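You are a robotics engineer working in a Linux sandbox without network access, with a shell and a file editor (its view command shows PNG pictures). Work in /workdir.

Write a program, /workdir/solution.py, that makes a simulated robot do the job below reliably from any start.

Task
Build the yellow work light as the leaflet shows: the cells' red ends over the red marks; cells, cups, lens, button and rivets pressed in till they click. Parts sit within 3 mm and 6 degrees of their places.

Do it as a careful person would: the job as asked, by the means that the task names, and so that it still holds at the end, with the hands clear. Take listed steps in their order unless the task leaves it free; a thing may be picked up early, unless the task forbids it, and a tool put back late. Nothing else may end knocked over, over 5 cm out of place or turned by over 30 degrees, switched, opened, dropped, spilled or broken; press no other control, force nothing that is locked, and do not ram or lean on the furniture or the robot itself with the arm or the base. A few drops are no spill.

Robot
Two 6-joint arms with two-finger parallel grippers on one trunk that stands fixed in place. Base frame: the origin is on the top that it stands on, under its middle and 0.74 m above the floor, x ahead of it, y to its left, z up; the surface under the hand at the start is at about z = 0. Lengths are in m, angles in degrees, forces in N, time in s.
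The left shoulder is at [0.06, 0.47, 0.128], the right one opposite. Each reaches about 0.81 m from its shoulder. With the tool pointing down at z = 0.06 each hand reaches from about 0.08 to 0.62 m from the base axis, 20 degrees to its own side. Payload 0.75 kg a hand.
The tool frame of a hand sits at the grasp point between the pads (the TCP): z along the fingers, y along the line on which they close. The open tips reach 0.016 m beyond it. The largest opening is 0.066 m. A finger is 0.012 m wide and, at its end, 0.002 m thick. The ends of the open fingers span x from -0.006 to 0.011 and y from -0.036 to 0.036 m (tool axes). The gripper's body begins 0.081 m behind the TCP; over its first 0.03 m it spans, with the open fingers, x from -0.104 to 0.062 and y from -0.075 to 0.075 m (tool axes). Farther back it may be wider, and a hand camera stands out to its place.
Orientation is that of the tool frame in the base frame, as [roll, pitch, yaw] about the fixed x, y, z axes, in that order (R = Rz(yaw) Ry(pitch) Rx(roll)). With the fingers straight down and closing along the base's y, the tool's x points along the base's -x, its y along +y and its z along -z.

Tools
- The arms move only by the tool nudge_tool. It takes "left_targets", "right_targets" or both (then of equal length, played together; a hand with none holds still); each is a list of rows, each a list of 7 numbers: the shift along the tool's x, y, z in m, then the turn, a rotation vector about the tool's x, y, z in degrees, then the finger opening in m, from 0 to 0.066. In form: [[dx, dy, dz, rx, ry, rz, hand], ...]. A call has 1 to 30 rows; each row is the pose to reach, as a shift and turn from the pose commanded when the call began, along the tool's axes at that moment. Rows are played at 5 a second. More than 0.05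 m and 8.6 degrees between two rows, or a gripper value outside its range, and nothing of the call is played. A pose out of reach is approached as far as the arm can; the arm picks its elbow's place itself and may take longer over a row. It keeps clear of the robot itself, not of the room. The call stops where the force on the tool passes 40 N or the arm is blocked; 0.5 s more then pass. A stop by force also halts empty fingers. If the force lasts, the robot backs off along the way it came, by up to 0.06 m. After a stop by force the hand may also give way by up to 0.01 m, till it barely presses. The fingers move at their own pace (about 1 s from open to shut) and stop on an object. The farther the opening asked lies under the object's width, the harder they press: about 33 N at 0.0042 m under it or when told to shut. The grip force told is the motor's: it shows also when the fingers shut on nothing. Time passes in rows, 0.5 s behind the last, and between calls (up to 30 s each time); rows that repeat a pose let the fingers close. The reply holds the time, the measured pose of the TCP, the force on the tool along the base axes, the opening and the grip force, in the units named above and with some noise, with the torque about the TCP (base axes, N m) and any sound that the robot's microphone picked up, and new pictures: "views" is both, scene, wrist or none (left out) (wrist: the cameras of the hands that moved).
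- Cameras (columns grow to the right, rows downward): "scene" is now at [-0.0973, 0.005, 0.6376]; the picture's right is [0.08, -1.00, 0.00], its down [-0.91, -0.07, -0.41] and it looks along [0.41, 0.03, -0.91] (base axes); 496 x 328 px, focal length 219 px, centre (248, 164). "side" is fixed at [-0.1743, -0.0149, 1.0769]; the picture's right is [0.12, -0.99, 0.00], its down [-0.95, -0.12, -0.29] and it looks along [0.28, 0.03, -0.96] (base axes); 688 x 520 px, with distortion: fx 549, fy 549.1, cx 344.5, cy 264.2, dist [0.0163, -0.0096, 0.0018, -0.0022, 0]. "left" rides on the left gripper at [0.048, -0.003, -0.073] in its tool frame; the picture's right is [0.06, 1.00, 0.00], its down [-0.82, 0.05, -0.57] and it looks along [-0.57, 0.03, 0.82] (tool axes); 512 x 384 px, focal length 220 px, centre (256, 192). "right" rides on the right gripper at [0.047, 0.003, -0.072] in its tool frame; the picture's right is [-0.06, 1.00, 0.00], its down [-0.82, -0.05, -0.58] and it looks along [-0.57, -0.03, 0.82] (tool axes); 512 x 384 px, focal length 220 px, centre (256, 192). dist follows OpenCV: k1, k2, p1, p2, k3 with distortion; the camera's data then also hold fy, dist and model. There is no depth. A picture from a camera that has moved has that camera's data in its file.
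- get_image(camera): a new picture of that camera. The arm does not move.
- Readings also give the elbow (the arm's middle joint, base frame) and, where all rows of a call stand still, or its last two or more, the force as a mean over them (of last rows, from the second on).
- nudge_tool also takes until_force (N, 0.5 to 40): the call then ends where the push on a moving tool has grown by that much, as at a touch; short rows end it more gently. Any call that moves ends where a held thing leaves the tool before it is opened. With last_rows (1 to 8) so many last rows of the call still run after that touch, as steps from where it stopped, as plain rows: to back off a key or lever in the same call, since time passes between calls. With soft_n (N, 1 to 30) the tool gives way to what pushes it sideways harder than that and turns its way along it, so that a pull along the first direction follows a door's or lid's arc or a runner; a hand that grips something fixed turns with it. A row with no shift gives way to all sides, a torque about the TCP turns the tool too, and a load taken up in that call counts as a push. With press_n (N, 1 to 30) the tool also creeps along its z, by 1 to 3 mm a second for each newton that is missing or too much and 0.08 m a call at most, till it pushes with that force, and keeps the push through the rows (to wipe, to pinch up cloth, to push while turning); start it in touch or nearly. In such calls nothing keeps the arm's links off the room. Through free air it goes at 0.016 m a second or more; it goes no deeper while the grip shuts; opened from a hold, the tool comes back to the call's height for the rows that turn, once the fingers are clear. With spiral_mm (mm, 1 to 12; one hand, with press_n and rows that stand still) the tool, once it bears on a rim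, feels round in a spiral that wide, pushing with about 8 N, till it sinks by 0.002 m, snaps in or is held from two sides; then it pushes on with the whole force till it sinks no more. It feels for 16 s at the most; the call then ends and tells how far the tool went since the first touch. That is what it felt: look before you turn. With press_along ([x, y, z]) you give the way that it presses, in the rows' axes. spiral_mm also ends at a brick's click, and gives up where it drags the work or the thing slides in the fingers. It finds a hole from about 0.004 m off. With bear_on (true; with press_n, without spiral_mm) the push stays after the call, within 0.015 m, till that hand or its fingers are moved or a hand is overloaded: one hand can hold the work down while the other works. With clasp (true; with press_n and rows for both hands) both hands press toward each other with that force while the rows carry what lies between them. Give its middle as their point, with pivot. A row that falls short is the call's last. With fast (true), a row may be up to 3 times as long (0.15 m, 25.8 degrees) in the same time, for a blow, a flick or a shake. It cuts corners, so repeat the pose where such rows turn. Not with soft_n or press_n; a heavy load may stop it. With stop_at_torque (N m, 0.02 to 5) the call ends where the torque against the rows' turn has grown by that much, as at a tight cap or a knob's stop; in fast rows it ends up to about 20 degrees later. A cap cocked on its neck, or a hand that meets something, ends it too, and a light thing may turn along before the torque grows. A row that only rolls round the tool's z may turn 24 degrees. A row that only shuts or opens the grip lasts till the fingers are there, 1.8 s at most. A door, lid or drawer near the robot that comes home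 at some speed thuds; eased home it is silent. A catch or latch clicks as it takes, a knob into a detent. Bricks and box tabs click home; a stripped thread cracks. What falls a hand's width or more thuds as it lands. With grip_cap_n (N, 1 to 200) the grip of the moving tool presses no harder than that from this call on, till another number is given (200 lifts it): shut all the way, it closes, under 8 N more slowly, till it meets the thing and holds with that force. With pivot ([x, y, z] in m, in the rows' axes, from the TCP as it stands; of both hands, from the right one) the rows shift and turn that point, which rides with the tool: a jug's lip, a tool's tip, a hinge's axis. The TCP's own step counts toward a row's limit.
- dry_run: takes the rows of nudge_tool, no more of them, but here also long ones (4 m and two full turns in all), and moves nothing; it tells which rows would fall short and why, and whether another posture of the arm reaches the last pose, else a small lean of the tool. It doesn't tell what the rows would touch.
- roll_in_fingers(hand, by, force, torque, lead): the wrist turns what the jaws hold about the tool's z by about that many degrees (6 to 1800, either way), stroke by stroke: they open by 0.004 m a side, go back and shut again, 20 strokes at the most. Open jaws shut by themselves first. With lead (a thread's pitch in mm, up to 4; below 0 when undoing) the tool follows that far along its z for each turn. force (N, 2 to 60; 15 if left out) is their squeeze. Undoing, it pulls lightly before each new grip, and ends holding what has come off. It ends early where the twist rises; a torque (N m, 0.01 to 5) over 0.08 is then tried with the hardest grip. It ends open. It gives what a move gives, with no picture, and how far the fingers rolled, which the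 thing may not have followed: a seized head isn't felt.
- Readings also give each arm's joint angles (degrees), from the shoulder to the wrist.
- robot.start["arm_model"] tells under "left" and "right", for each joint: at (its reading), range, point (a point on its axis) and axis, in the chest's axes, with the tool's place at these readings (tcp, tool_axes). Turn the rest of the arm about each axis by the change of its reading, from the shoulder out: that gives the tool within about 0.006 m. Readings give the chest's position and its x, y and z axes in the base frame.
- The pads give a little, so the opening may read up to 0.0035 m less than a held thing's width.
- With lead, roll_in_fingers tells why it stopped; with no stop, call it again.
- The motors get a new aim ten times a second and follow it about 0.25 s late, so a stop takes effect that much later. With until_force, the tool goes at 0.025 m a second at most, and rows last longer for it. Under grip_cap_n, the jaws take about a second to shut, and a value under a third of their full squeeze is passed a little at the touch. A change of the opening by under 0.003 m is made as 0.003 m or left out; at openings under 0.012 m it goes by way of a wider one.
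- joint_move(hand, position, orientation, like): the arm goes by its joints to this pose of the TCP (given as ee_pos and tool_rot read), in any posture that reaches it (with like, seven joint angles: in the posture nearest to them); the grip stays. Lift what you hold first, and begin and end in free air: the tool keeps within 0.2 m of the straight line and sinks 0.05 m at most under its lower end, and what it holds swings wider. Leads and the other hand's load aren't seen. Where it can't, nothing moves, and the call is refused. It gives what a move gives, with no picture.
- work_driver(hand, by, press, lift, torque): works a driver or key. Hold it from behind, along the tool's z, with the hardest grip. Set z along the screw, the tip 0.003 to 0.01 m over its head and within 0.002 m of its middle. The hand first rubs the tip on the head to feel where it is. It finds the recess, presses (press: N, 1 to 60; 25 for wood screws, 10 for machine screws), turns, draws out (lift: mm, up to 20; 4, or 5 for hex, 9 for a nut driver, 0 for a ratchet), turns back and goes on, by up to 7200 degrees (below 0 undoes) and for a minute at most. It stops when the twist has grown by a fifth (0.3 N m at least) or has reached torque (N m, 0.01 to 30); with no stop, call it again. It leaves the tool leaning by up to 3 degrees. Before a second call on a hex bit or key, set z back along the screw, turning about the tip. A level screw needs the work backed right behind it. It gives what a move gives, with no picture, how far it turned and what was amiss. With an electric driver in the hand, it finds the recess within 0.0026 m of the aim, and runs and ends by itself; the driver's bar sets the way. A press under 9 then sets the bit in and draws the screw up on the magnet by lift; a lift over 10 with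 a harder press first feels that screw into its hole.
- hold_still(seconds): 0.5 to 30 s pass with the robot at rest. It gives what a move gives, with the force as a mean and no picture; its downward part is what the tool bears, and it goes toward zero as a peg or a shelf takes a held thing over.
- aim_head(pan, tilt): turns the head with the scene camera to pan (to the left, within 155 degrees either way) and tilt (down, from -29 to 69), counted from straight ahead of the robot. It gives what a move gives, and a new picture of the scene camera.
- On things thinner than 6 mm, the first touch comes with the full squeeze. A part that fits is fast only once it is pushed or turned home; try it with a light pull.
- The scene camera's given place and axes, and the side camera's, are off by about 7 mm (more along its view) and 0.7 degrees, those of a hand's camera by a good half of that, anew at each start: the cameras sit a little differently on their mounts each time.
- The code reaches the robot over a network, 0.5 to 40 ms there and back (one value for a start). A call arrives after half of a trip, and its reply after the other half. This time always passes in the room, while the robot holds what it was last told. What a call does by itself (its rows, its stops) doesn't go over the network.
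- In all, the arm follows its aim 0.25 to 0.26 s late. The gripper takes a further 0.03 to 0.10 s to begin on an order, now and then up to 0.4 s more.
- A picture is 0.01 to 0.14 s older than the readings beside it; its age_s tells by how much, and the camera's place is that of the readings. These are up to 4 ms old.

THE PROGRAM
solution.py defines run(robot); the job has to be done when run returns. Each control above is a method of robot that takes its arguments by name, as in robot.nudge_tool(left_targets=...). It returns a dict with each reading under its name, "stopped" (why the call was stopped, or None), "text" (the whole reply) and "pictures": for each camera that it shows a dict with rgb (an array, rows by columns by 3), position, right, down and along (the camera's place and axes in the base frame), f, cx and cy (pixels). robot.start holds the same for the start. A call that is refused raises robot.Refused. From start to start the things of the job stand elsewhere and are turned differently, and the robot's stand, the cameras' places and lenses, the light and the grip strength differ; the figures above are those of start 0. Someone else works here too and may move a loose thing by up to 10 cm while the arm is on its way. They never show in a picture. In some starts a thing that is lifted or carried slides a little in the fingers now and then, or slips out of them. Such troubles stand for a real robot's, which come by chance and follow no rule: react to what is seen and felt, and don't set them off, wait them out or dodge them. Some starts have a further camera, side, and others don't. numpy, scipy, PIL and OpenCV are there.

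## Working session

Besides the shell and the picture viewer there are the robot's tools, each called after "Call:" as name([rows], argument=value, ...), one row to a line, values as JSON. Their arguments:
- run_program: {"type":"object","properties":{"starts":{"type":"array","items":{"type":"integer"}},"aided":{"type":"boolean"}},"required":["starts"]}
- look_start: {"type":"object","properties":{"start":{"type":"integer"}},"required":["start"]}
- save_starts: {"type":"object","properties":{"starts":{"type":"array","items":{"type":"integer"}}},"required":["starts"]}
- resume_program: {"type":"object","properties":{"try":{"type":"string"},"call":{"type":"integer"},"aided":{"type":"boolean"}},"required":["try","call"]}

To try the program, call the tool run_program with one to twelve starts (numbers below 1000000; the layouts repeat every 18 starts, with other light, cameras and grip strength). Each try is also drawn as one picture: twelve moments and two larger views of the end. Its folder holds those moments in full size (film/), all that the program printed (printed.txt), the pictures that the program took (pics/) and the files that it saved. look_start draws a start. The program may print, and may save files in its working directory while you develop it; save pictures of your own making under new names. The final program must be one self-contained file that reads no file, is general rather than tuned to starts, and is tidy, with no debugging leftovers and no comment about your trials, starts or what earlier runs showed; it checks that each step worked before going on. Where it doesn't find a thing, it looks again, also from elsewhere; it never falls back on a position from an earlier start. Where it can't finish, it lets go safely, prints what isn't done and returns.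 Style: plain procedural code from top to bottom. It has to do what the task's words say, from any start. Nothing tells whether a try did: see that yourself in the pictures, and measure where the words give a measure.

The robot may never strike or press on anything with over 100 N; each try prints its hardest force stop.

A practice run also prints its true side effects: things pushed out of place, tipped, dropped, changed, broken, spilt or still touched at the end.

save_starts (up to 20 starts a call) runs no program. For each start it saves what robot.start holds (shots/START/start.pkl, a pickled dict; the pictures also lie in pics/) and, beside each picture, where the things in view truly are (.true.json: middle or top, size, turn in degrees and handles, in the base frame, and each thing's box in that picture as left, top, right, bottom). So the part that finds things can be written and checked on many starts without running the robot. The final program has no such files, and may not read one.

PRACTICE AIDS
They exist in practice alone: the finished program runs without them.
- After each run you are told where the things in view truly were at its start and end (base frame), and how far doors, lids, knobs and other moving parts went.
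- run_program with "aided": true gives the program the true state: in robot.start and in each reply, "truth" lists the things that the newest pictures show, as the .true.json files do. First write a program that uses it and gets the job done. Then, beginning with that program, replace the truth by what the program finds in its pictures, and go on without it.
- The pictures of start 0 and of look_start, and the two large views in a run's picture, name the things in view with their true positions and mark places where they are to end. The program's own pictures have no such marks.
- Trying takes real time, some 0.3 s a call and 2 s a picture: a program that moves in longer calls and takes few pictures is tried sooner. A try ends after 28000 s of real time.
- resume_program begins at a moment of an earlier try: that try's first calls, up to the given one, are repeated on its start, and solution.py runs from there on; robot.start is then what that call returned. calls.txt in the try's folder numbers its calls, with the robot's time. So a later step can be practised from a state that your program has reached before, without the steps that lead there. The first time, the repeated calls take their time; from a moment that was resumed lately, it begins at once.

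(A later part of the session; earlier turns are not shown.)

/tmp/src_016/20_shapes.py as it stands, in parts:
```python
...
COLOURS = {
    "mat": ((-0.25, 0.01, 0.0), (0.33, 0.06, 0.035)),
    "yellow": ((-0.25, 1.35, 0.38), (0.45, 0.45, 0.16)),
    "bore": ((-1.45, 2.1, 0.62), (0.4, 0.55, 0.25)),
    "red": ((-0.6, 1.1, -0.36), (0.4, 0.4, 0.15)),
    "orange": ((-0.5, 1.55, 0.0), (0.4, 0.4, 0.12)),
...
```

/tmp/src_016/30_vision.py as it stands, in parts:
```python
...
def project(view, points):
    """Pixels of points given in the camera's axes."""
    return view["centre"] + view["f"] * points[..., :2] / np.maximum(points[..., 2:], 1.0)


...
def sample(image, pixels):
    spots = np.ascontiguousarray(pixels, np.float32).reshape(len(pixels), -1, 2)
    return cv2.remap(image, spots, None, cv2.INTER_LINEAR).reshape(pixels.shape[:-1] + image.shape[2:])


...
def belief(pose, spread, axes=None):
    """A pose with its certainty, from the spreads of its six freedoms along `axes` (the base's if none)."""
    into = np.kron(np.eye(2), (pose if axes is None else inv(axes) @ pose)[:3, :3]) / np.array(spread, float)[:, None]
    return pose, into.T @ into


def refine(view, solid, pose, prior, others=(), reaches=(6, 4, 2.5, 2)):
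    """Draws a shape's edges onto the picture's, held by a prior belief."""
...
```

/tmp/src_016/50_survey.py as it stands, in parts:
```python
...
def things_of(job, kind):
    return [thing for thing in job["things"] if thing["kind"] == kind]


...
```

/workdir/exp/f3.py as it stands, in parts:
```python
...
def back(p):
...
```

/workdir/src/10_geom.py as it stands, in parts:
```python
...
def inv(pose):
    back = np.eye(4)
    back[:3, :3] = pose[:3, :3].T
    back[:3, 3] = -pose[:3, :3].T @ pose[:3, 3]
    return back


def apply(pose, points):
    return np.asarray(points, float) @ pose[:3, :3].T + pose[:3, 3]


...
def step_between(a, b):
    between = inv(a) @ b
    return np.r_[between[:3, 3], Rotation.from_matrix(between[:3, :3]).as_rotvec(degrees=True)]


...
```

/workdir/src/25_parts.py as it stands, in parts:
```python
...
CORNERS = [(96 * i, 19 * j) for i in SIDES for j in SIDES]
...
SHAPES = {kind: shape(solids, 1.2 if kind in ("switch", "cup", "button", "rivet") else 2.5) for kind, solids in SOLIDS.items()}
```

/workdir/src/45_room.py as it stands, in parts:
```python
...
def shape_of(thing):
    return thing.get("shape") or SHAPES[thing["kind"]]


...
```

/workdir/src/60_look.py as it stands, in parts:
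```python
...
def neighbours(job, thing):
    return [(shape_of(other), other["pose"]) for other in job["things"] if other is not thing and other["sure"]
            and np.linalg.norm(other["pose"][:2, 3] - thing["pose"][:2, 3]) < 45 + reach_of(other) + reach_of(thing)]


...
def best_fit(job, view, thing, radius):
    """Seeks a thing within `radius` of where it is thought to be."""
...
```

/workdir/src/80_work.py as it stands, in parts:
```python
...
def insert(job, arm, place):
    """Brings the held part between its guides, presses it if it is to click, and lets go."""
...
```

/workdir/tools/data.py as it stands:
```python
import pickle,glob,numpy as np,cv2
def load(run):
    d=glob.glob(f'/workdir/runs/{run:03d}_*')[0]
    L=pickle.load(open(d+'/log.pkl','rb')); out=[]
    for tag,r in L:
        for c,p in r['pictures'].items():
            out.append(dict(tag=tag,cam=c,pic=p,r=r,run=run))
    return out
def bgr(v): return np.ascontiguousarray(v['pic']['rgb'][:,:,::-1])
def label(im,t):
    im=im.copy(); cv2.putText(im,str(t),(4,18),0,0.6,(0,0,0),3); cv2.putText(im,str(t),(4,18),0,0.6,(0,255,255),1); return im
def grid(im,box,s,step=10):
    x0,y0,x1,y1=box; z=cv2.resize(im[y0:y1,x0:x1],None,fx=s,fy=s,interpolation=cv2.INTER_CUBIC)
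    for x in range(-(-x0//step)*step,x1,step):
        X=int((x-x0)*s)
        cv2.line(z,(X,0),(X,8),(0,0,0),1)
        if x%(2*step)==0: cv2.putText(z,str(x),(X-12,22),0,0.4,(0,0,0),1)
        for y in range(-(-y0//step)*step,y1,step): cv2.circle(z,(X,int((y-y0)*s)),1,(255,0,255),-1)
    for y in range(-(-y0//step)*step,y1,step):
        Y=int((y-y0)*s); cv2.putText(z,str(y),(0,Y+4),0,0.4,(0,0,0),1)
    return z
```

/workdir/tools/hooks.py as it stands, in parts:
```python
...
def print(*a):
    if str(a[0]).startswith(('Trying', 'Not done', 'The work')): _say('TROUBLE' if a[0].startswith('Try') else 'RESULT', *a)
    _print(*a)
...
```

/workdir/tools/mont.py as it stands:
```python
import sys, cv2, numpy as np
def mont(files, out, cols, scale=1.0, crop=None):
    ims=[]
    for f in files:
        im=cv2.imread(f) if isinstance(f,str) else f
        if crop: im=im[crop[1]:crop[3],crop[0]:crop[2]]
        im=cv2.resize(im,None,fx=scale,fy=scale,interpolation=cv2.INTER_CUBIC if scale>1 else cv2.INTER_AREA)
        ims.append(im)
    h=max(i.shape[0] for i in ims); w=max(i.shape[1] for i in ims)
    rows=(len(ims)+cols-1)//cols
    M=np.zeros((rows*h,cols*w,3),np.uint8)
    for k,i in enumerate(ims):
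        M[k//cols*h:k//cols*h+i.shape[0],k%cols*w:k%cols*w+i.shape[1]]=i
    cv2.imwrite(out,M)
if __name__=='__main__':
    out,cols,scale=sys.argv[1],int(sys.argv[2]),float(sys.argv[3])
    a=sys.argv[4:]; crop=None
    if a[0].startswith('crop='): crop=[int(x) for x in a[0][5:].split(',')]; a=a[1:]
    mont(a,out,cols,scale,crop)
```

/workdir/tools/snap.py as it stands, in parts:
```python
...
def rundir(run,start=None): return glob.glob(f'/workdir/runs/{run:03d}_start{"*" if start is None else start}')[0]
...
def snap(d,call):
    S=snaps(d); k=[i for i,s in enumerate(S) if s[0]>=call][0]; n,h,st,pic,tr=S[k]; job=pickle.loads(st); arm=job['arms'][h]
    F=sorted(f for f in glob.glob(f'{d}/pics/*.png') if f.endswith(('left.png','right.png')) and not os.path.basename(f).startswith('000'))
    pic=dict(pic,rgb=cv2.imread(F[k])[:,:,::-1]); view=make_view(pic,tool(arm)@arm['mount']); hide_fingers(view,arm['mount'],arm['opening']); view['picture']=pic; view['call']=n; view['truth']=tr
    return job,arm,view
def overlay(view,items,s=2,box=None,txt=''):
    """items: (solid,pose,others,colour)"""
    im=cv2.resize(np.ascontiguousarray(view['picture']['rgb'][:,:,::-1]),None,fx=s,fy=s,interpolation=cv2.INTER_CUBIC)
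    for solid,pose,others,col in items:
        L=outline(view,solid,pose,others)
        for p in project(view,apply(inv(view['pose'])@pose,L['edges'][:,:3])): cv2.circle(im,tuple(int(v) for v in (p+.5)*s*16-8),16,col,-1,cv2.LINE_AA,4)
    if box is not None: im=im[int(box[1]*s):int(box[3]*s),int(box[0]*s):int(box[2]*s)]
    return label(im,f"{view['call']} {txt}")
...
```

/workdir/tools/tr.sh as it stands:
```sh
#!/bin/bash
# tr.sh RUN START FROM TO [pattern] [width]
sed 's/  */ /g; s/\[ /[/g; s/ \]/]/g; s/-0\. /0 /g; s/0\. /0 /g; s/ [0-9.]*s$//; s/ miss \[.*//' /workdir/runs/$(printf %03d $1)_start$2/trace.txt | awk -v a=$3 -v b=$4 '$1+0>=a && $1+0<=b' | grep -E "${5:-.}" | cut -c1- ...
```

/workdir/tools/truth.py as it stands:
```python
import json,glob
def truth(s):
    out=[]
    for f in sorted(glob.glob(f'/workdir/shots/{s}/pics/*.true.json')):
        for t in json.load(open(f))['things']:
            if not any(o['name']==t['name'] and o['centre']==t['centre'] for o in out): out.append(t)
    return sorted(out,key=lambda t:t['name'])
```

View /workdir/v/a.png

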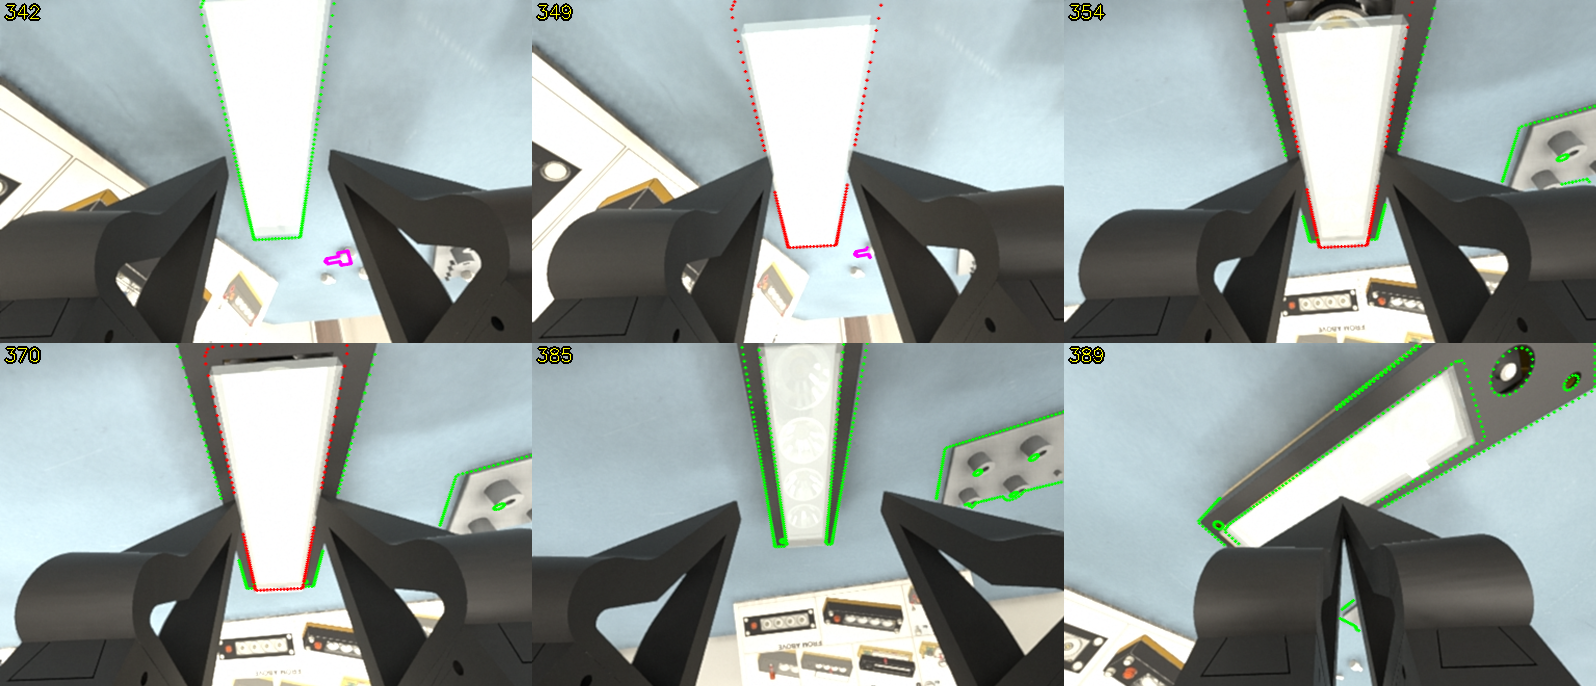

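```bash
cd /workdir && python3 - <<'E'
import re,glob,numpy as np,collections
for f in sorted(glob.glob('runs/017_*/trace.txt')):
    kind=None;n=0;out=[]
    for l in open(f):
        m=re.search(r'plan (\w+) cost',l)
        if m: kind=m[1];n=0
        m=re.search(r'^ *(\d+) .* hold (\w+) +step \[(.*?)\]',l)
        if m:
            v=np.array(m[3].split(),float); n+=1
            if abs(v[:3]).max()>(2.0 if n==1 else 1.0) or abs(v[3:]).max()>(3 if n==1 else 1.5): out.append(f'{m[1]} {kind}#{n} {v}'.replace('  ',' '))
        m=re.search(r'^ *(\d+) .* fit (\w+) r9 s([\d.]+) n(\d+)',l)
        if m and float(m[3])<0.66: out.append(f'{m[1]} WEAK {m[2]} {m[3]}')
    print(f[9:16],' | '.join(out))
E
grep -h "DONE" runs/017_*/trace.txt | sed 's/back \[.*//' | awk '{print $4}' | sort | uniq -c
```

```text
start36 347 lens#2 [-1.1 0. -0.  0.  0.4 -0.1]
start37 111 cell#2 [ 1.6 -0. -1.8 0. -0. -0.1]
start38 65 back#2 [ 0.1 -0.  2.4 -0. -0.3 0.1] | 134 cell#1 [-1.5 -0.2 2.1 0. -0. -0. ] | 193 strip#2 [ 0. -0.  3.9 0.1 -0.  0. ] | 368 WEAK lens 0.48 | 376 WEAK lens 0.59 | 407 WEAK button 0.63 | 418 button#2 [ 0.8 -0.  1.2 -0. -1.4 0. ]
start39 259 WEAK cup 0.01 | 288 cup#2 [ 2.2 0. -0.8 0. -1.5 -0. ] | 369 lens#1 [-4.3 0.1 0.8 -0.1 0.9 0.4] | 387 WEAK lens 0.56 | 394 lens#1 [-3.9 -0.5 3.4 -0.2 -0.4 -0. ] | 399 lens#2 [-0.9 0.6 -2.4 0.1 1.3 0.3]
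start40 372 lens#1 [ 0.1 0.5 2.6 0.2 -1.1 0.1] | 377 lens#2 [-1.1 -0.5 -2.3 -0.2 1.5 -0.2]
start41 302 cup#2 [ 1.5 0. -1.  0. -1.  0. ] | 335 front#2 [ 0.1 -0.  3.5 -0.  0.3 0.1] | 369 lens#2 [-1.3 -0. -0.4 -0.1 0.6 -0.1] | 561 WEAK rivet 0.02
start42 332 WEAK lens 0.48 | 342 WEAK lens 0.52 | 354 lens#2 [-1.5 -0.1 0.6 0.  0.4 0. ] | 370 lens#3 [-1.1 -0.  0.2 -0. -1.2 -0.1] | 471 WEAK rivet 0.57
start43 150 switch#2 [ 0.4 0.2 3.1 0.1 -1.2 -0. ] | 163 WEAK strip 0.06 | 232 WEAK cup 0.63
      6 button
     16 cell
     28 cup
      7 front
      6 lens
     20 rivet
      7 strip
      8 switch
```

```bash
cd /workdir && for s in 38 39 40 41 42; do tools/tr.sh 17 $s 440 700 "hold|plan rivet|sink" 130 | grep -v "^$" | awk -v s=$s '/plan/{printf "\n%s %s %s c%s |", s,$1,$7,$6; a=$0; sub(/.*tool/,"",a); printf "%s",a} /hold/{printf " h%s:%s",$1,substr($4,1,1)} /sink/{printf " (%s)",$NF}'; done | cut -c1-230; cat > /tmp/rv.py <<'E'
import sys; A=sys.argv[1:]; sys.argv=['x']
exec(open('/workdir/tools/snap.py').read().split("if __name__")[0])
ims=[]
for a in A:
    run,st,c=map(int,a.split(','))
    job,arm,view=snap(rundir(run,st),c); t=arm['held']
    p=project(view,apply(inv(view['pose'])@t['pose'],(SHAPES[t['kind']]['low']+SHAPES[t['kind']]['high'])/2)); w=int(os.environ.get('W',50)); s=200/w
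    ims.append(overlay(view,[(shape_of(t),t['pose'],neighbours(job,t),(0,0,255))],s,(int(p[0]-w),int(max(p[1]-w,0)),int(p[0]+w),int(max(p[1]-w,0)+2*w)),str(st)))
mont(ims,'/workdir/v/a.png',4)
E
cp /tmp/rv.py tools/held.py; python3 tools/held.py 17,38,511 17,38,582 17,39,585 17,39,637 17,40,495 17,41,487 17,42,483 17,38,634
```

```text
 (0.2,0.0,-0.5/5) h443:T h445:T (-0.2,0.0,0.8/7)
38 454 left c16.1 | [387.4 372.5 19.8 180 30 144.] -> [132.3 50.8 58.9 179.6 -59.6 -44.8] (0.1,0.4,0.6/5) h464:T h472:T (-0.2,0.1,0.1/5) (0.0,-0.4,11.8/16)
38 495 left c11.2 | [390 263.4 19.8 180 30 119.9] -> [144.7 89.4 58.5 -179.3 -59.9 -60.8] (0.9,0.2,0.7/5) h505:T h511:F (0.4,-1.8,11.7/13) h520:F (1.0,-2.4,10.9/13) (0.7,-0.7,11.0/18)
38 543  cinf |543 950 plan rivet cost inf
38 543 left c2.9 | [482.7 421.2 17.7 -180 0 14.2] -> [433. 398.2 17.8 180 0 150.] (-0.9,-0.1,-0.4/4) h553:T h556:T (0.4,0.3,0.9/10)
38 566 left c12.3 | [429.3 402.8 19.8 180 30 151.] -> [337.5 -1.6 57.3 179.6 -59.7 -134.2] (0.7,-0.9,-0.3/4) h576:T h582:F (0.5,0.2,0.2/4) (0.2,-0.2,12.0/15)
38 607 left c10.9 | [442.8 302.8 19.9 180 30 -171.3] -> [350.7 33. 57.2 179.2 -60.3 -148.8] (0.5,1.1,-0.7/5) h616:T h621:T (0.7,-1.1,9.8/9) h632:T (0.0,-0.1,6.5/10) (0.9,0.1,11.9/16) (0.9,0.1,-0.1/4) h453:T h458:T (1.2,-0.4,1.6/11
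39 472 left c19.9 | [330.2 215. 17.4 180 -20 66.1] -> [138.3 112.3 64.2 -179.7 69.7 169.1]
39 472 left c1.6 | [331.7 218.5 17.8 180 0 66.1] -> [271.8 243. 17.8 180 0 -120.] (-0.1,0.4,-1.0/4) h483:T h486:T (0.3,0.4,0.9/10)
39 496 left c12.5 | [269.5 243. 20.1 180 30 59.7] -> [136.9 116.2 59.8 179.7 -59.8 -25.9] (0.8,-0.2,0.0/5) h505:T h511:T (0.0,-0.1,-0.2/4) (1.1,-1.8,9.8/20)
39 535 left c10.5 | [466.5 228.3 20 -180 30 177.9] -> [134.1 152.4 59.4 -179.9 -59.9 -11.3] (0.7,0.1,0.4/5) h546:T h552:T (0.6,0.0,0.2/4) (0.9,-0.3,10.3/17)
39 570 left c14.3 | [297.2 57.1 17.3 -180 -20 -104.3] -> [333.9 115.9 62.8 -179.5 70.1 -130.4] (0.7,-0.4,0.4/5) h580:T h585:F (0.5,-0.0,-0.4/5) (1.0,-0.8,11.6/16)
39 608 right c12.7 | [477.5 78.1 19.6 -180 39. -130.5] -> [342.8 148.7 60.8 180 -51.2 109.2] (-0.3,0.1,-0.0/4) h620:T h626:T (-1.2,1.3,9.8/5) h637:F (-0.9,1.9,8.5/7) (1.4,-0.4,13.6/18)
40 444 left c22.7 | [99. 284.4 19.9 180 30 116.4] -> [344. 35.3 58.4 -179.2 -59.8 -105.5]
40 444 left c2.2 | [101.8 278.8 17.8 180 0 116.4] -> [111.8 157. 17.8 180 0 120.] (0.3,0.0,0.0/4) h455:T h457:T (0.3,-1.1,1.4/13)
40 467 left c10.9 | [189.8 238.7 19.9 180 30 -173.6] -> [344. 35.3 58.4 -179.2 -59.8 -105.5] (-0.1,-0.5,-0.2/6) h477:T h483:T (1.2,-0.2,6.2/12) h495:F (1.1,-1.3,5.8/12) (0.2,-0.3,11.8/14)
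40 522 left c19.1 | [107.1 163.7 19.1 180 45. 120.] -> [340.7 -10.2 60.8 -179.5 -44.6 -30.5]
40 522 left c2.9 | [108.2 161.7 17.8 -180 0 -60.] -> [110 156.5 17.8 180 0 90.] (-0.1,-0.1,0.6/5) h533:T h536:T (0.6,-1.0,1.6/16)
40 546 right c10.4 | [110.6 155.5 19.9 -180 30 -89.8] -> [361.7 -26.5 57.7 179.5 -60.5 135.3] (0.2,0.6,-0.4/8) h556:T h562:F (-0.7,-0.3,0.4/5) (1.0,2.3,11.6/15)
40 586 left c11.1 | [419.8 427. 19.9 -180 30 -141.3] -> [161.8 -23.7 58.6 179.4 -60.2 -119.8] (-1.0,0.2,-0.5/2) h596:T h602:T (1.2,-1.8,8.2/11) h612:T (0.1,0.8,-1.0/5) (1.7,-0.4,11.1/13)
40 637 left c15.3 | [195.6 90.1 19.1 180 45. 124.4] -> [172.6 -53.7 62.1 179.8 -45.1 -119.7] (0.9,0.8,-1.3/5) h647:T h655:T (0.4,0.1,0.2/3) (-0.2,-1.6,8.9/15)
41 449  cinf |449 802 plan rivet cost inf
41 449 left c2.1 | [120.7 281.5 17.9 180 0 106.4] -> [170 176.5 17.8 180 0 90.] (0.3,0.4,0.1/5) h459:T h461:T (-0.0,-0.3,0.6/15)
41 470 left c12.0 | [172.2 182.9 19.9 180 30 89.4] -> [321.7 51.1 59. 179.9 -59.8 -134.8] (0.9,-0.6,-0.8/4) h479:T h487:F (0.7,0.5,0.2/4) (0.9,0.6,11.5/17)
41 512 right c13.0 | [90.6 83. 19.5 -180 39. -67.8] -> [340.5 -2. 60.1 179.9 -51. 134.9] (0.5,1.1,-0.1/4) h524:T h530:T (-0.7,0.3,0.9/5) (0.2,-0.0,10.5/15)
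41 557 left c11.0 | [433.3 207.1 19.9 180 30 -150.3] -> [148. -42.1 59.3 179.9 -60.1 -105.2]
41 571 left c12.5 | [448.4 296.8 19.9 -180 30 -139.3] -> [148. -42.1 59.3 179.9 -60.1 -105.2] (-0.4,0.6,-0.9/3) h580:T h585:T (0.5,-0.7,-0.1/5) (1.0,-1.1,11.3/13)
41 606 left c14.1 | [420.6 156.6 19.2 -180 45. 103.5] -> [167.9 -75.8 61.9 179.9 -45. -104.8] (-0.5,0.7,0.0/4) h616:T h622:T (0.8,-0.9,0.4/4) (-0.7,0.9,10.9/18) (0.4,0.2,0.0/5) h446:T h452:T (0.4,-1.2,1.9/10)
42 467 left c16.7 | [337.1 309. 25.9 -180 30 -58.3] -> [347.5 40.4 59.1 -179.7 -59.7 -148.8] (0.5,-0.9,-0.0/4) h477:T h483:F (0.9,0.5,0.2/5) (0.3,-0.4,9.8/15)
42 502 left c17.5 | [448.9 245.7 19.2 -180 45. -99.1] -> [338.2 3.2 62. 180 -45. -148.6] (0.2,0.4,-0.6/4) h512:T h517:T (0.5,0.3,0.5/3) (0.4,-1.5,11.9/17)
42 539  cinf |539 978 plan rivet cost inf
42 539 left c2.8 | [495. 253.5 17.8 -180 0 -69.7] -> [433.5 300 17.8 180 0 180.] (-0.5,0.2,-0.3/4) h549:T h552:T (0.0,-0.4,1.4/11)
42 562 left c11.2 | [427.5 299.1 19.9 -180 30 179.7] -> [139.7 92.3 59.3 179.8 -59.8 -58.] (1.7,0.2,0.1/5) h571:T h577:T (0.7,-0.6,1.1/9) (0.6,-1.5,11.5/19)
42 601 left c10.8 | [457.1 177. 19.9 -180 30 -120.6] -> [129.3 52.3 57.7 -179.9 -60.3 -43.2] (0.4,-1.5,-0.3/4) h611:T h618:T (-0.0,-0.3,-0.9/5) (0.7,-0.9,12.5/16)Traceback (most recent call last):
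  File "/workdir/tools/held.py", line 7, in <module>
    p=project(view,apply(inv(view['pose'])@t['pose'],(SHAPES[t['kind']]['low']+SHAPES[t['kind']]['high'])/2)); w=int(os.environ.get('W',50)); s=200/w
                                           ~^^^^^^^^
TypeError: 'NoneType' object is not subscriptable
```

View /workdir/v/a.png

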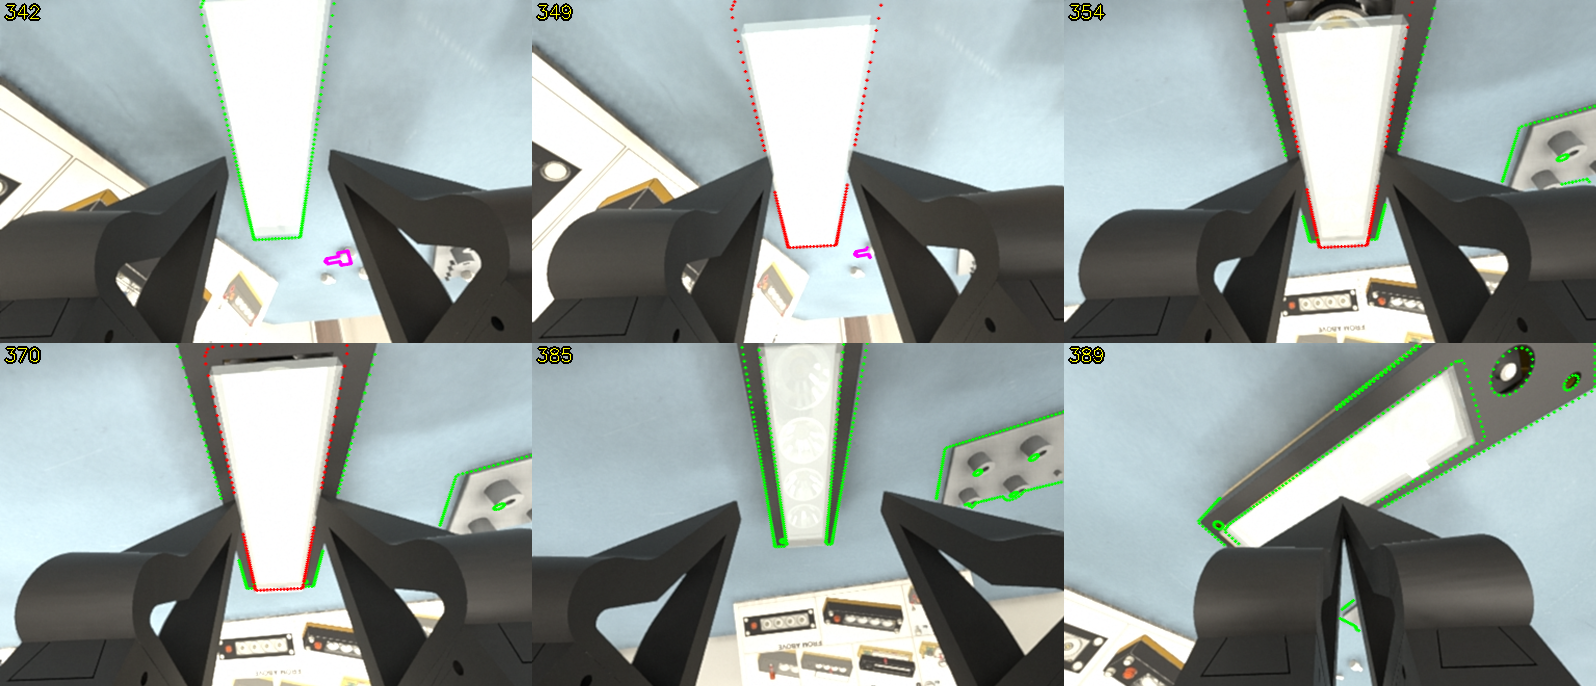

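```bash
cd /workdir && python3 tools/held.py 17,38,511 17,38,582 17,39,585 17,39,637 17,40,495 17,41,487 17,42,483 17,38,621
```

```text
(no output)
```

View /workdir/v/a.png

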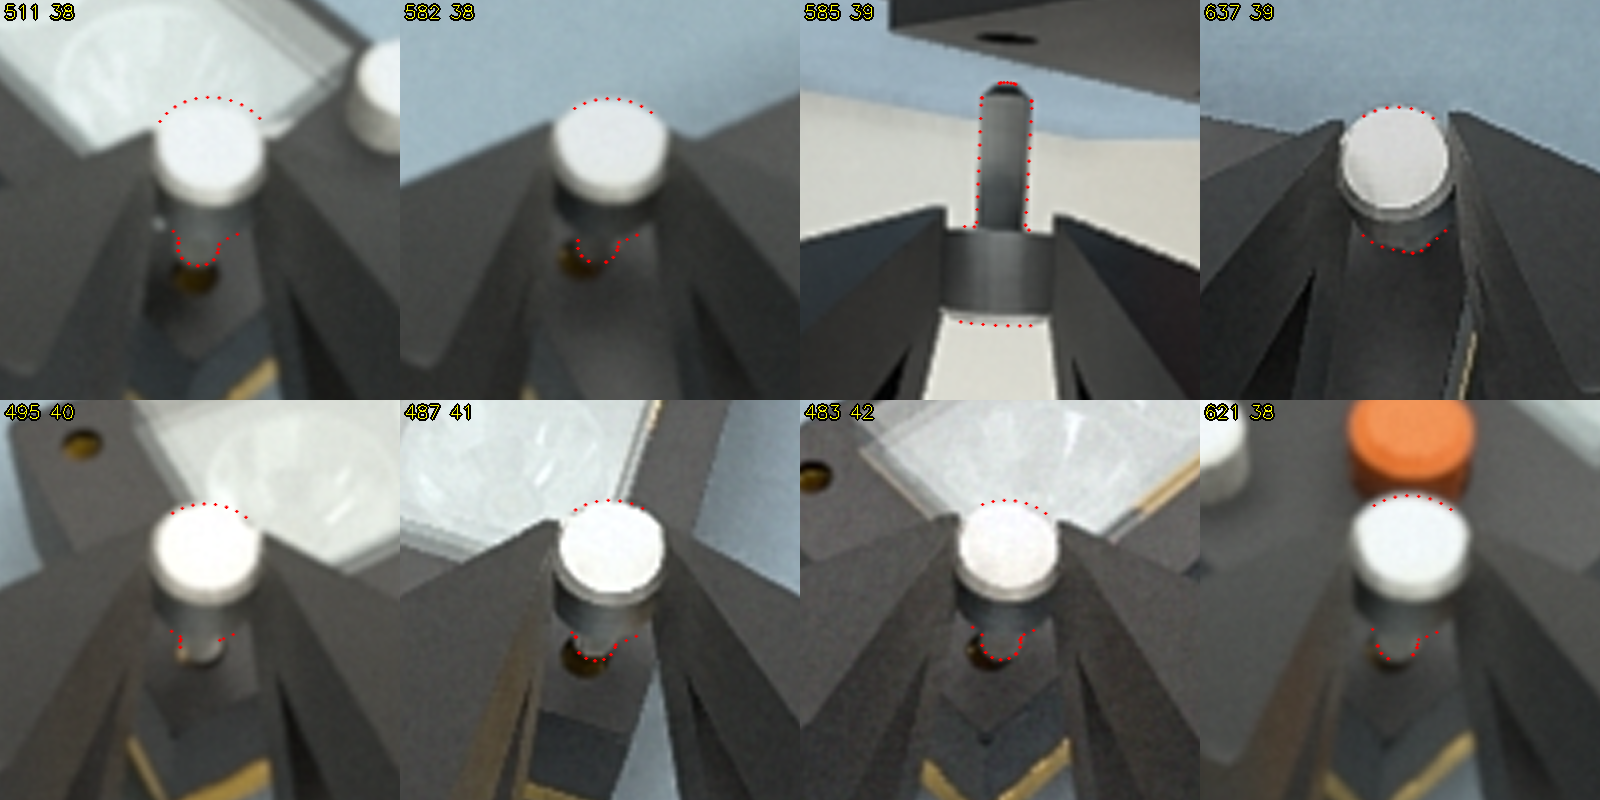

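```bash
cd /workdir && cat > /tmp/t.py <<'E'
import sys; A=sys.argv[1:]; sys.argv=['x']
exec(open('/workdir/tools/snap.py').read().split("if __name__")[0])
ims=[]
for a in A:
    run,st,c=map(int,a.split(','))
    job,arm,view=snap(rundir(run,st),c); back=job['back']
    fit = refine(view, shape_of(back), back["pose"], belief(back["pose"], (1, 1, 1, 0.3, 0.3, 0.3)), neighbours(job, back), (4, 3, 2.5, 2))
    print(a,'%.2f %.0f'%(fit['score'],fit['count']),step_between(back['pose'],fit['pose']))
    ims.append(overlay(view,[(shape_of(back),back['pose'],neighbours(job,back),(0,0,255)),(shape_of(back),fit['pose'],neighbours(job,back),(0,255,0))],2,(130,20,396,270),str(st)))
    h=min([apply(back['pose'],(x,y,47.7)) for x,y in CORNERS],key=lambda p:np.linalg.norm(p-arm['held']['pose'][:3,3])); p=project(view,apply(inv(view['pose']),h)).round().astype(int)
    F=view['features'][p[1]-10:p[1]+11,p[0]-10:p[0]+11].reshape(-1,3); k=np.argsort(-F[:,1])[:25]; print('   bore',F[k].mean(0),'around',np.median(F,0))
mont(ims,'/workdir/v/a.png',3)
E
python3 /tmp/t.py 17,38,511 17,38,621 17,39,626 17,40,483 17,40,602 17,42,483
```

```text
17,38,511 0.84 436 [-0.03 -0.3  -1.05  0.18 -0.24  0.15]
   bore [-1.77  1.29  0.29] around [-1.01  0.22 -0.01]
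17,38,621 0.75 380 [-0.63  0.06 -1.02  0.23  0.23 -0.04]
   bore [-1.31  0.47  0.02] around [-0.96  0.21 -0.01]
17,39,626 0.88 114 [-0.04 -0.41 -0.35 -0.04  0.12 -0.1 ]
   bore [-0.26  0.24 -0.02] around [-0.51  0.22 -0.02]
17,40,483 0.83 448 [ 0.61  0.27 -0.3  -0.09 -0.13  0.05]
   bore [-1.47  0.69  0.06] around [-0.89  0.21 -0.01]
17,40,602 0.89 117 [-0.14 -0.05 -1.25 -0.08  0.15  0.04]
   bore [-1.53  0.55  0.03] around [-0.92  0.2  -0.01]
17,42,483 0.84 419 [ 0.72  0.34 -0.43 -0.01 -0.14 -0.12]
   bore [-1.74  0.76  0.04] around [-1.    0.2  -0.01]
```

View /workdir/v/a.png

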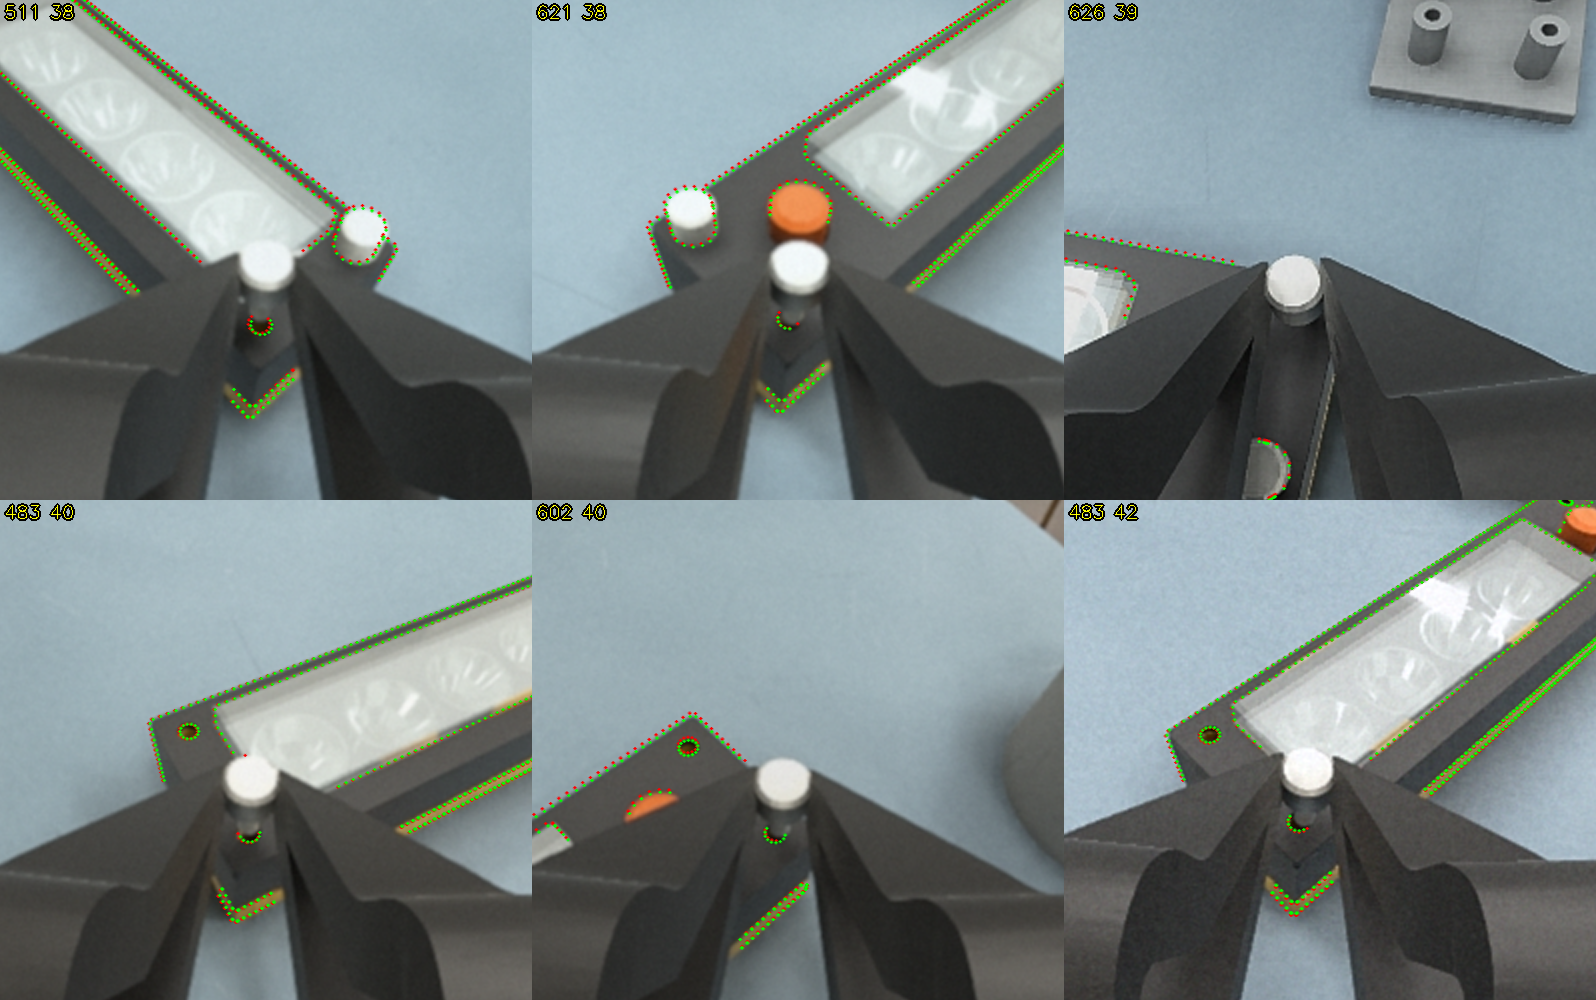

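```bash
cd /workdir && for x in "38 511 526" "38 621 639" "39 626 643" "40 483 501" "40 602 616" "41 487 493" "42 483 489"; do set -- $x; echo "-- $1"; tools/tr.sh 17 $1 $2 $3 "hold|track|align|sink" 150; done
```

```text
-- 38
511 896 hold False step [0 0 0 0 0 -0.] open 10.8
511 896 track [0 -0.3 -1.1 0.2 -0.2 0.2]
512 898 align 1 from [0.7 0.1 0.3 0 0.5 -0.2] to [-0.5 -0.3 0.1 0 0.1 -0.1] trim [-8 -16 12 -27 17 27]
514 901 sink 0.1,-0.5,11.7/10 0.4,-1.8,11.7/13
520 910 hold False step [0 0 0 0 0 -0.] open 10.8
520 910 track [-0.2 0 -0.7 0.2 -0.1 0.]
523 917 align 3 from [0 -0.5 -0.4 -0.3 0.4 -0.1] to [1.1 -0.3 -0.4 0.1 -0.1 0.3] trim [3 -22 9 18 -14 15]
525 919 sink 0.2,-1.2,11.1/8 1.0,-2.4,10.9/13
-- 38
621 1079 hold True step [0.2 0 0 0 -0.2 -0.] open 10.8
621 1079 track [-0.6 0.1 -1. 0.2 0.2 -0.]
623 1084 align 2 from [0.5 1.2 -2.1 0.1 -0.5 -0.1] to [-0.4 0 0.8 0 -0.1 -0.1] trim [0 -14 -21 -47 8 -8]
626 1088 sink -0.0,-0.6,11.1/4 0.4,-1.2,9.9/7 0.7,-1.1,9.8/9
632 1097 hold True step [0 0 0 0 -0.1 0.] open 10.8
632 1097 track [-0.5 -0.2 -0.6 0.2 0.2 -0.]
635 1104 align 3 from [1.3 1.2 -2. 0.3 -0.3 0.] to [-0.9 -0.7 -0.3 0 0 -0.2] trim [-1 -26 6 -46 -2 1]
638 1108 sink -0.5,-0.1,9.7/4 -0.2,-0.0,6.5/7 0.0,-0.1,6.5/10
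-- 39
626 1121 hold True step [-0.2 0 0 0 0.1 0.] open 10.9
626 1121 track [0 -0.4 -0.4 0 0.1 -0.1]
629 1128 align 3 from [0.6 -1.2 -7.6 -0.7 -0.2 0.1] to [0.1 0.4 1.1 0.2 -0.4 -0.1] trim [2 -32 -31 54 14 -3]
631 1131 sink -1.5,0.2,10.4/3 -1.2,1.3,9.8/5
637 1141 hold False step [0 0 0 0 0 -0.] open 10.9
637 1141 track [-0.1 -0.4 -0.1 0 0 -0.1]
640 1148 align 3 from [0.7 -1.1 -6.3 -0.4 0 0.2] to [-0.4 0 0.2 0 0 -0.1] trim [2 -27 -3 60 -7 -27]
642 1151 sink -1.0,0.5,8.7/4 -0.9,1.9,8.5/7
-- 40
483 862 hold True step [-0.2 0 -0.1 0 0 -0.] open 10.8
483 862 track [0.6 0.3 -0.3 -0.1 -0.1 0.]
486 868 align 3 from [0.9 0.8 -0.8 0.1 -0.4 -0.5] to [-0.4 0.7 -0.8 0.3 0.1 0.1] trim [1 -16 13 -46 5 9]
489 872 sink 0.5,0.7,7.4/4 0.9,0.2,6.2/8 1.2,-0.2,6.2/12
495 882 hold False step [0 0 0 0 0 -0.] open 10.8
495 882 track [0.5 0 0.1 -0.1 -0.1 0.]
497 887 align 2 from [1.2 1.7 -1.8 0.1 -0.3 0.] to [0 -0.7 1.8 0 -0.1 0.2] trim [-8 3 3 -47 8 13]
500 891 sink 0.1,-0.3,8.9/5 0.5,-0.4,5.9/7 1.1,-1.3,5.8/12
-- 40
602 1070 hold True step [0 0 0 0 -0.1 0.] open 10.8
602 1070 track [-0.1 0 -1.2 -0.1 0.1 0.]
604 1075 align 2 from [-0.1 1.9 0.4 0.2 -0.2 -0.3] to [0.5 -0.3 0.1 -0.2 -0.1 0.1] trim [-9 -10 3 -7 6 -25]
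606 1078 sink 0.8,-0.6,8.2/6 1.2,-1.8,8.2/11
612 1087 hold True step [0.1 0 -0.1 0 -0.2 -0.] open 10.8
612 1087 track [-0.1 -0.5 -1.2 -0.1 0.1 0.1]
613 1089 align 1 from [1.4 -0.4 -0.9 0.2 -0.2 -0.1] to [0.1 -0.6 0.4 0 0 -0.1] trim [-7 -28 27 -15 -4 -9]
616 1093 sink -0.2,0.9,8.8/4 0.0,0.8,2.9/3 0.1,0.8,-1.0/5
-- 41
487 866 hold False step [0 0 0 0 0 -0.] open 10.9
487 866 track [0.1 0.2 -0.1 -0.1 -0.2 -0.1]
489 871 align 2 from [-0.2 1. -1.2 0.3 -0.5 -0.3] to [-0.1 0.6 -0.7 0.2 0.1 -0.] trim [-2 -13 -19 -33 17 -7]
492 875 sink 0.4,0.9,9.3/4 0.9,0.5,2.0/4 0.7,0.5,0.2/4
-- 42
483 881 hold False step [0 0 0 0 0 -0.] open 11.0
483 881 track [0.7 0.3 -0.4 0 -0.1 -0.1]
485 886 align 2 from [0 1.8 -2.2 0.4 -0.2 -0.1] to [0.8 -0.3 0 -0.2 -0.3 -0.1] trim [11 -22 19 -35 5 -17]
488 890 sink 0.5,0.1,7.3/2 0.6,0.6,3.0/4 0.9,0.5,0.2/5
```

```bash
cd /workdir && cat > /tmp/t.py <<'E'
import sys; A=sys.argv[1:]; sys.argv=['x']
exec(open('/workdir/tools/snap.py').read().split("if __name__")[0])
import re
cases=[]
for st in (36,38,39,40,41,42):
    for l in open(f'/workdir/runs/017_start{st}/trace.txt'):
        m=re.match(r' *(\d+) .* fit lens r(9|28) s([\d.]+) .* at \[(.*)\]',l)
        if m and (st,int(m[1])) not in [c[:2] for c in cases] and float(m[3])>.4: cases.append((st,int(m[1]),int(m[2]),float(m[3])))
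for st,c,r,s in cases:
    job,arm,view=snap(rundir(17,st),c); t=things_of(job,'lens')[0]; out=''
    for col in [COLOURS['lens']]+eval(A[0]):
        old=COLOURS['lens']; COLOURS['lens']=col; view['maps']={}
        f=best_fit(job,view,t,r); COLOURS['lens']=old
        out+=' | %.2f %3.0f %s'%(f['score'],f['count'],f['pose'][:2,3].round(1))
    px=project(view,apply(inv(view['pose'])@f['pose'],[(x,y,11) for x in range(-60,61,10) for y in (-12,0,12)])); ok=sample(view['open'],px)>.99
    F=sample(view['features'],px)[ok]; print(st,c,r,out,np.median(F,0) if len(F) else '')
E
python3 /tmp/t.py "[((0.3,0.17,0),(0.25,0.09,0.04))]" | sed 's/  */ /g'
```

```text
36 330 28 | 0.65 90 [422.7 112.8] | 0.65 90 [422.7 112.8] [ 0.22 0.14 -0.01]
36 334 9 | 0.78 103 [423.4 113.3] | 0.79 105 [423.4 113.3] [ 0.22 0.16 -0.01]
38 365 28 | 0.52 75 [466.7 161.9] | 0.52 75 [466.7 161.9] [ 0.19 0.14 -0.01]
38 368 9 | 0.48 64 [465. 162.7] | 0.36 49 [465.7 162.8] [ 0.23 0.14 -0.01]
38 372 28 | 0.48 70 [465.6 158.1] | 0.48 70 [465.6 158.1] [ 0.19 0.14 -0.01]
38 376 9 | 0.59 79 [466.8 159.2] | 0.57 76 [466.8 159.3] [ 0.18 0.14 -0.01]
39 256 28 | 0.95 83 [468. -87.6] | 0.94 83 [468. -87.6] [ 0.25 0.14 -0. ]
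39 359 28 | 0.84 167 [470.7 -83.5] | 0.83 165 [470.7 -83.5] [ 0.19 0.14 -0.01]
39 362 9 | 0.69 93 [468.7 -86.1] | 0.68 91 [468.7 -86.1] [ 0.23 0.16 -0.01]
39 382 28 | 0.86 147 [150.3 -21.5] | 0.86 147 [150.3 -21.5] [ 0.21 0.14 -0.01]
39 387 9 | 0.56 75 [151.7 -19.7] | 0.55 75 [151.7 -19.7] [ 0.24 0.15 -0.01]
40 27 28 | 0.60 86 [411.7 80.5] | 0.60 86 [411.7 80.5] [ 0.28 0.14 -0.01]
40 360 28 | 0.62 88 [411.7 77.5] | 0.62 88 [411.7 77.5] [ 0.25 0.14 -0.01]
40 366 9 | 0.70 92 [411.9 79.7] | 0.69 92 [411.9 79.7] [ 0.19 0.14 -0.01]
41 26 28 | 0.67 96 [402.6 23.7] | 0.67 96 [402.6 23.7] [ 0.24 0.13 -0.01]
41 352 28 | 0.83 120 [400.1 22.4] | 0.83 119 [400.1 22.4] [ 0.28 0.15 -0.01]
41 356 9 | 0.67 90 [401.8 23.7] | 0.67 90 [401.7 23.7] [ 0.18 0.14 -0.01]
42 327 28 | 0.81 117 [474.7 35. ] | 0.79 114 [474.7 35.1] [ 0.24 0.15 -0.01]
42 332 9 | 0.48 57 [473.4 33.3] | 0.44 52 [473.7 33.3] [ 0.33 0.14 -0.01]
42 337 28 | 0.80 116 [474.6 34.8] | 0.77 111 [473.6 32.3] [ 0.24 0.15 -0.01]
42 342 9 | 0.52 56 [472.5 28.9] | 0.50 53 [472.2 28.7] [ 0.27 0.11 -0.04]
42 406 28 | 0.92 130 [259.5 33.9] | 0.92 131 [259.5 33.9] [ 0.23 0.16 -0.01]
42 410 9 | 0.85 112 [259.2 33.8] | 0.85 113 [259.2 33.8] [ 0.22 0.14 -0.01]
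```

```bash
cd /workdir && cat > /tmp/t.py <<'E'
import sys; A=sys.argv[1:]; sys.argv=['x']
exec(open('/workdir/tools/snap.py').read().split("if __name__")[0])
ims=[]
for st,c,r,b in ((38,365,28,(120,0,390,150)),(38,368,9,(120,0,390,260)),(40,360,28,(120,0,390,150)),(42,332,9,(120,0,390,260))):
    job,arm,view=snap(rundir(17,st),c); t=things_of(job,'lens')[0]; f=best_fit(job,view,t,r)
    im=overlay(view,[],3,None,''); 
    px=project(view,apply(inv(view['pose'])@f['pose'],f['lines']['edges'][:,:3]))
    for p,q,w in zip(px,f['found'],f['weight']):
        cv2.circle(im,tuple(int(v) for v in (p+.5)*3*16-8),16,(0,0,255),-1,cv2.LINE_AA,4); cv2.circle(im,tuple(int(v) for v in (q+.5)*3*16-8),16,(0,160,0) if w>.15 else (255,0,0),-1,cv2.LINE_AA,4)
    ims.append(im[b[1]*3:b[3]*3,b[0]*3:b[2]*3])
cv2.imwrite('/workdir/v/a.png',np.vstack([np.hstack([ims[0],ims[2]]),np.hstack([ims[1],ims[3]])]))
E
python3 /tmp/t.py; python3 -c "
import sys; sys.path.insert(0,'tools')
from truth import truth
print([t for t in truth(2) if 'lens' in t['name']])"
```

```text
[{'name': 'bar lens', 'centre': [0.472, 0.166, 0.006], 'size': [0.142, 0.036, 0.011], 'yaw': -82.0, 'tilt': 0, 'foot_top_z': [0.0, 0.011], 'box': [79, 119, 182, 147]}]
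```

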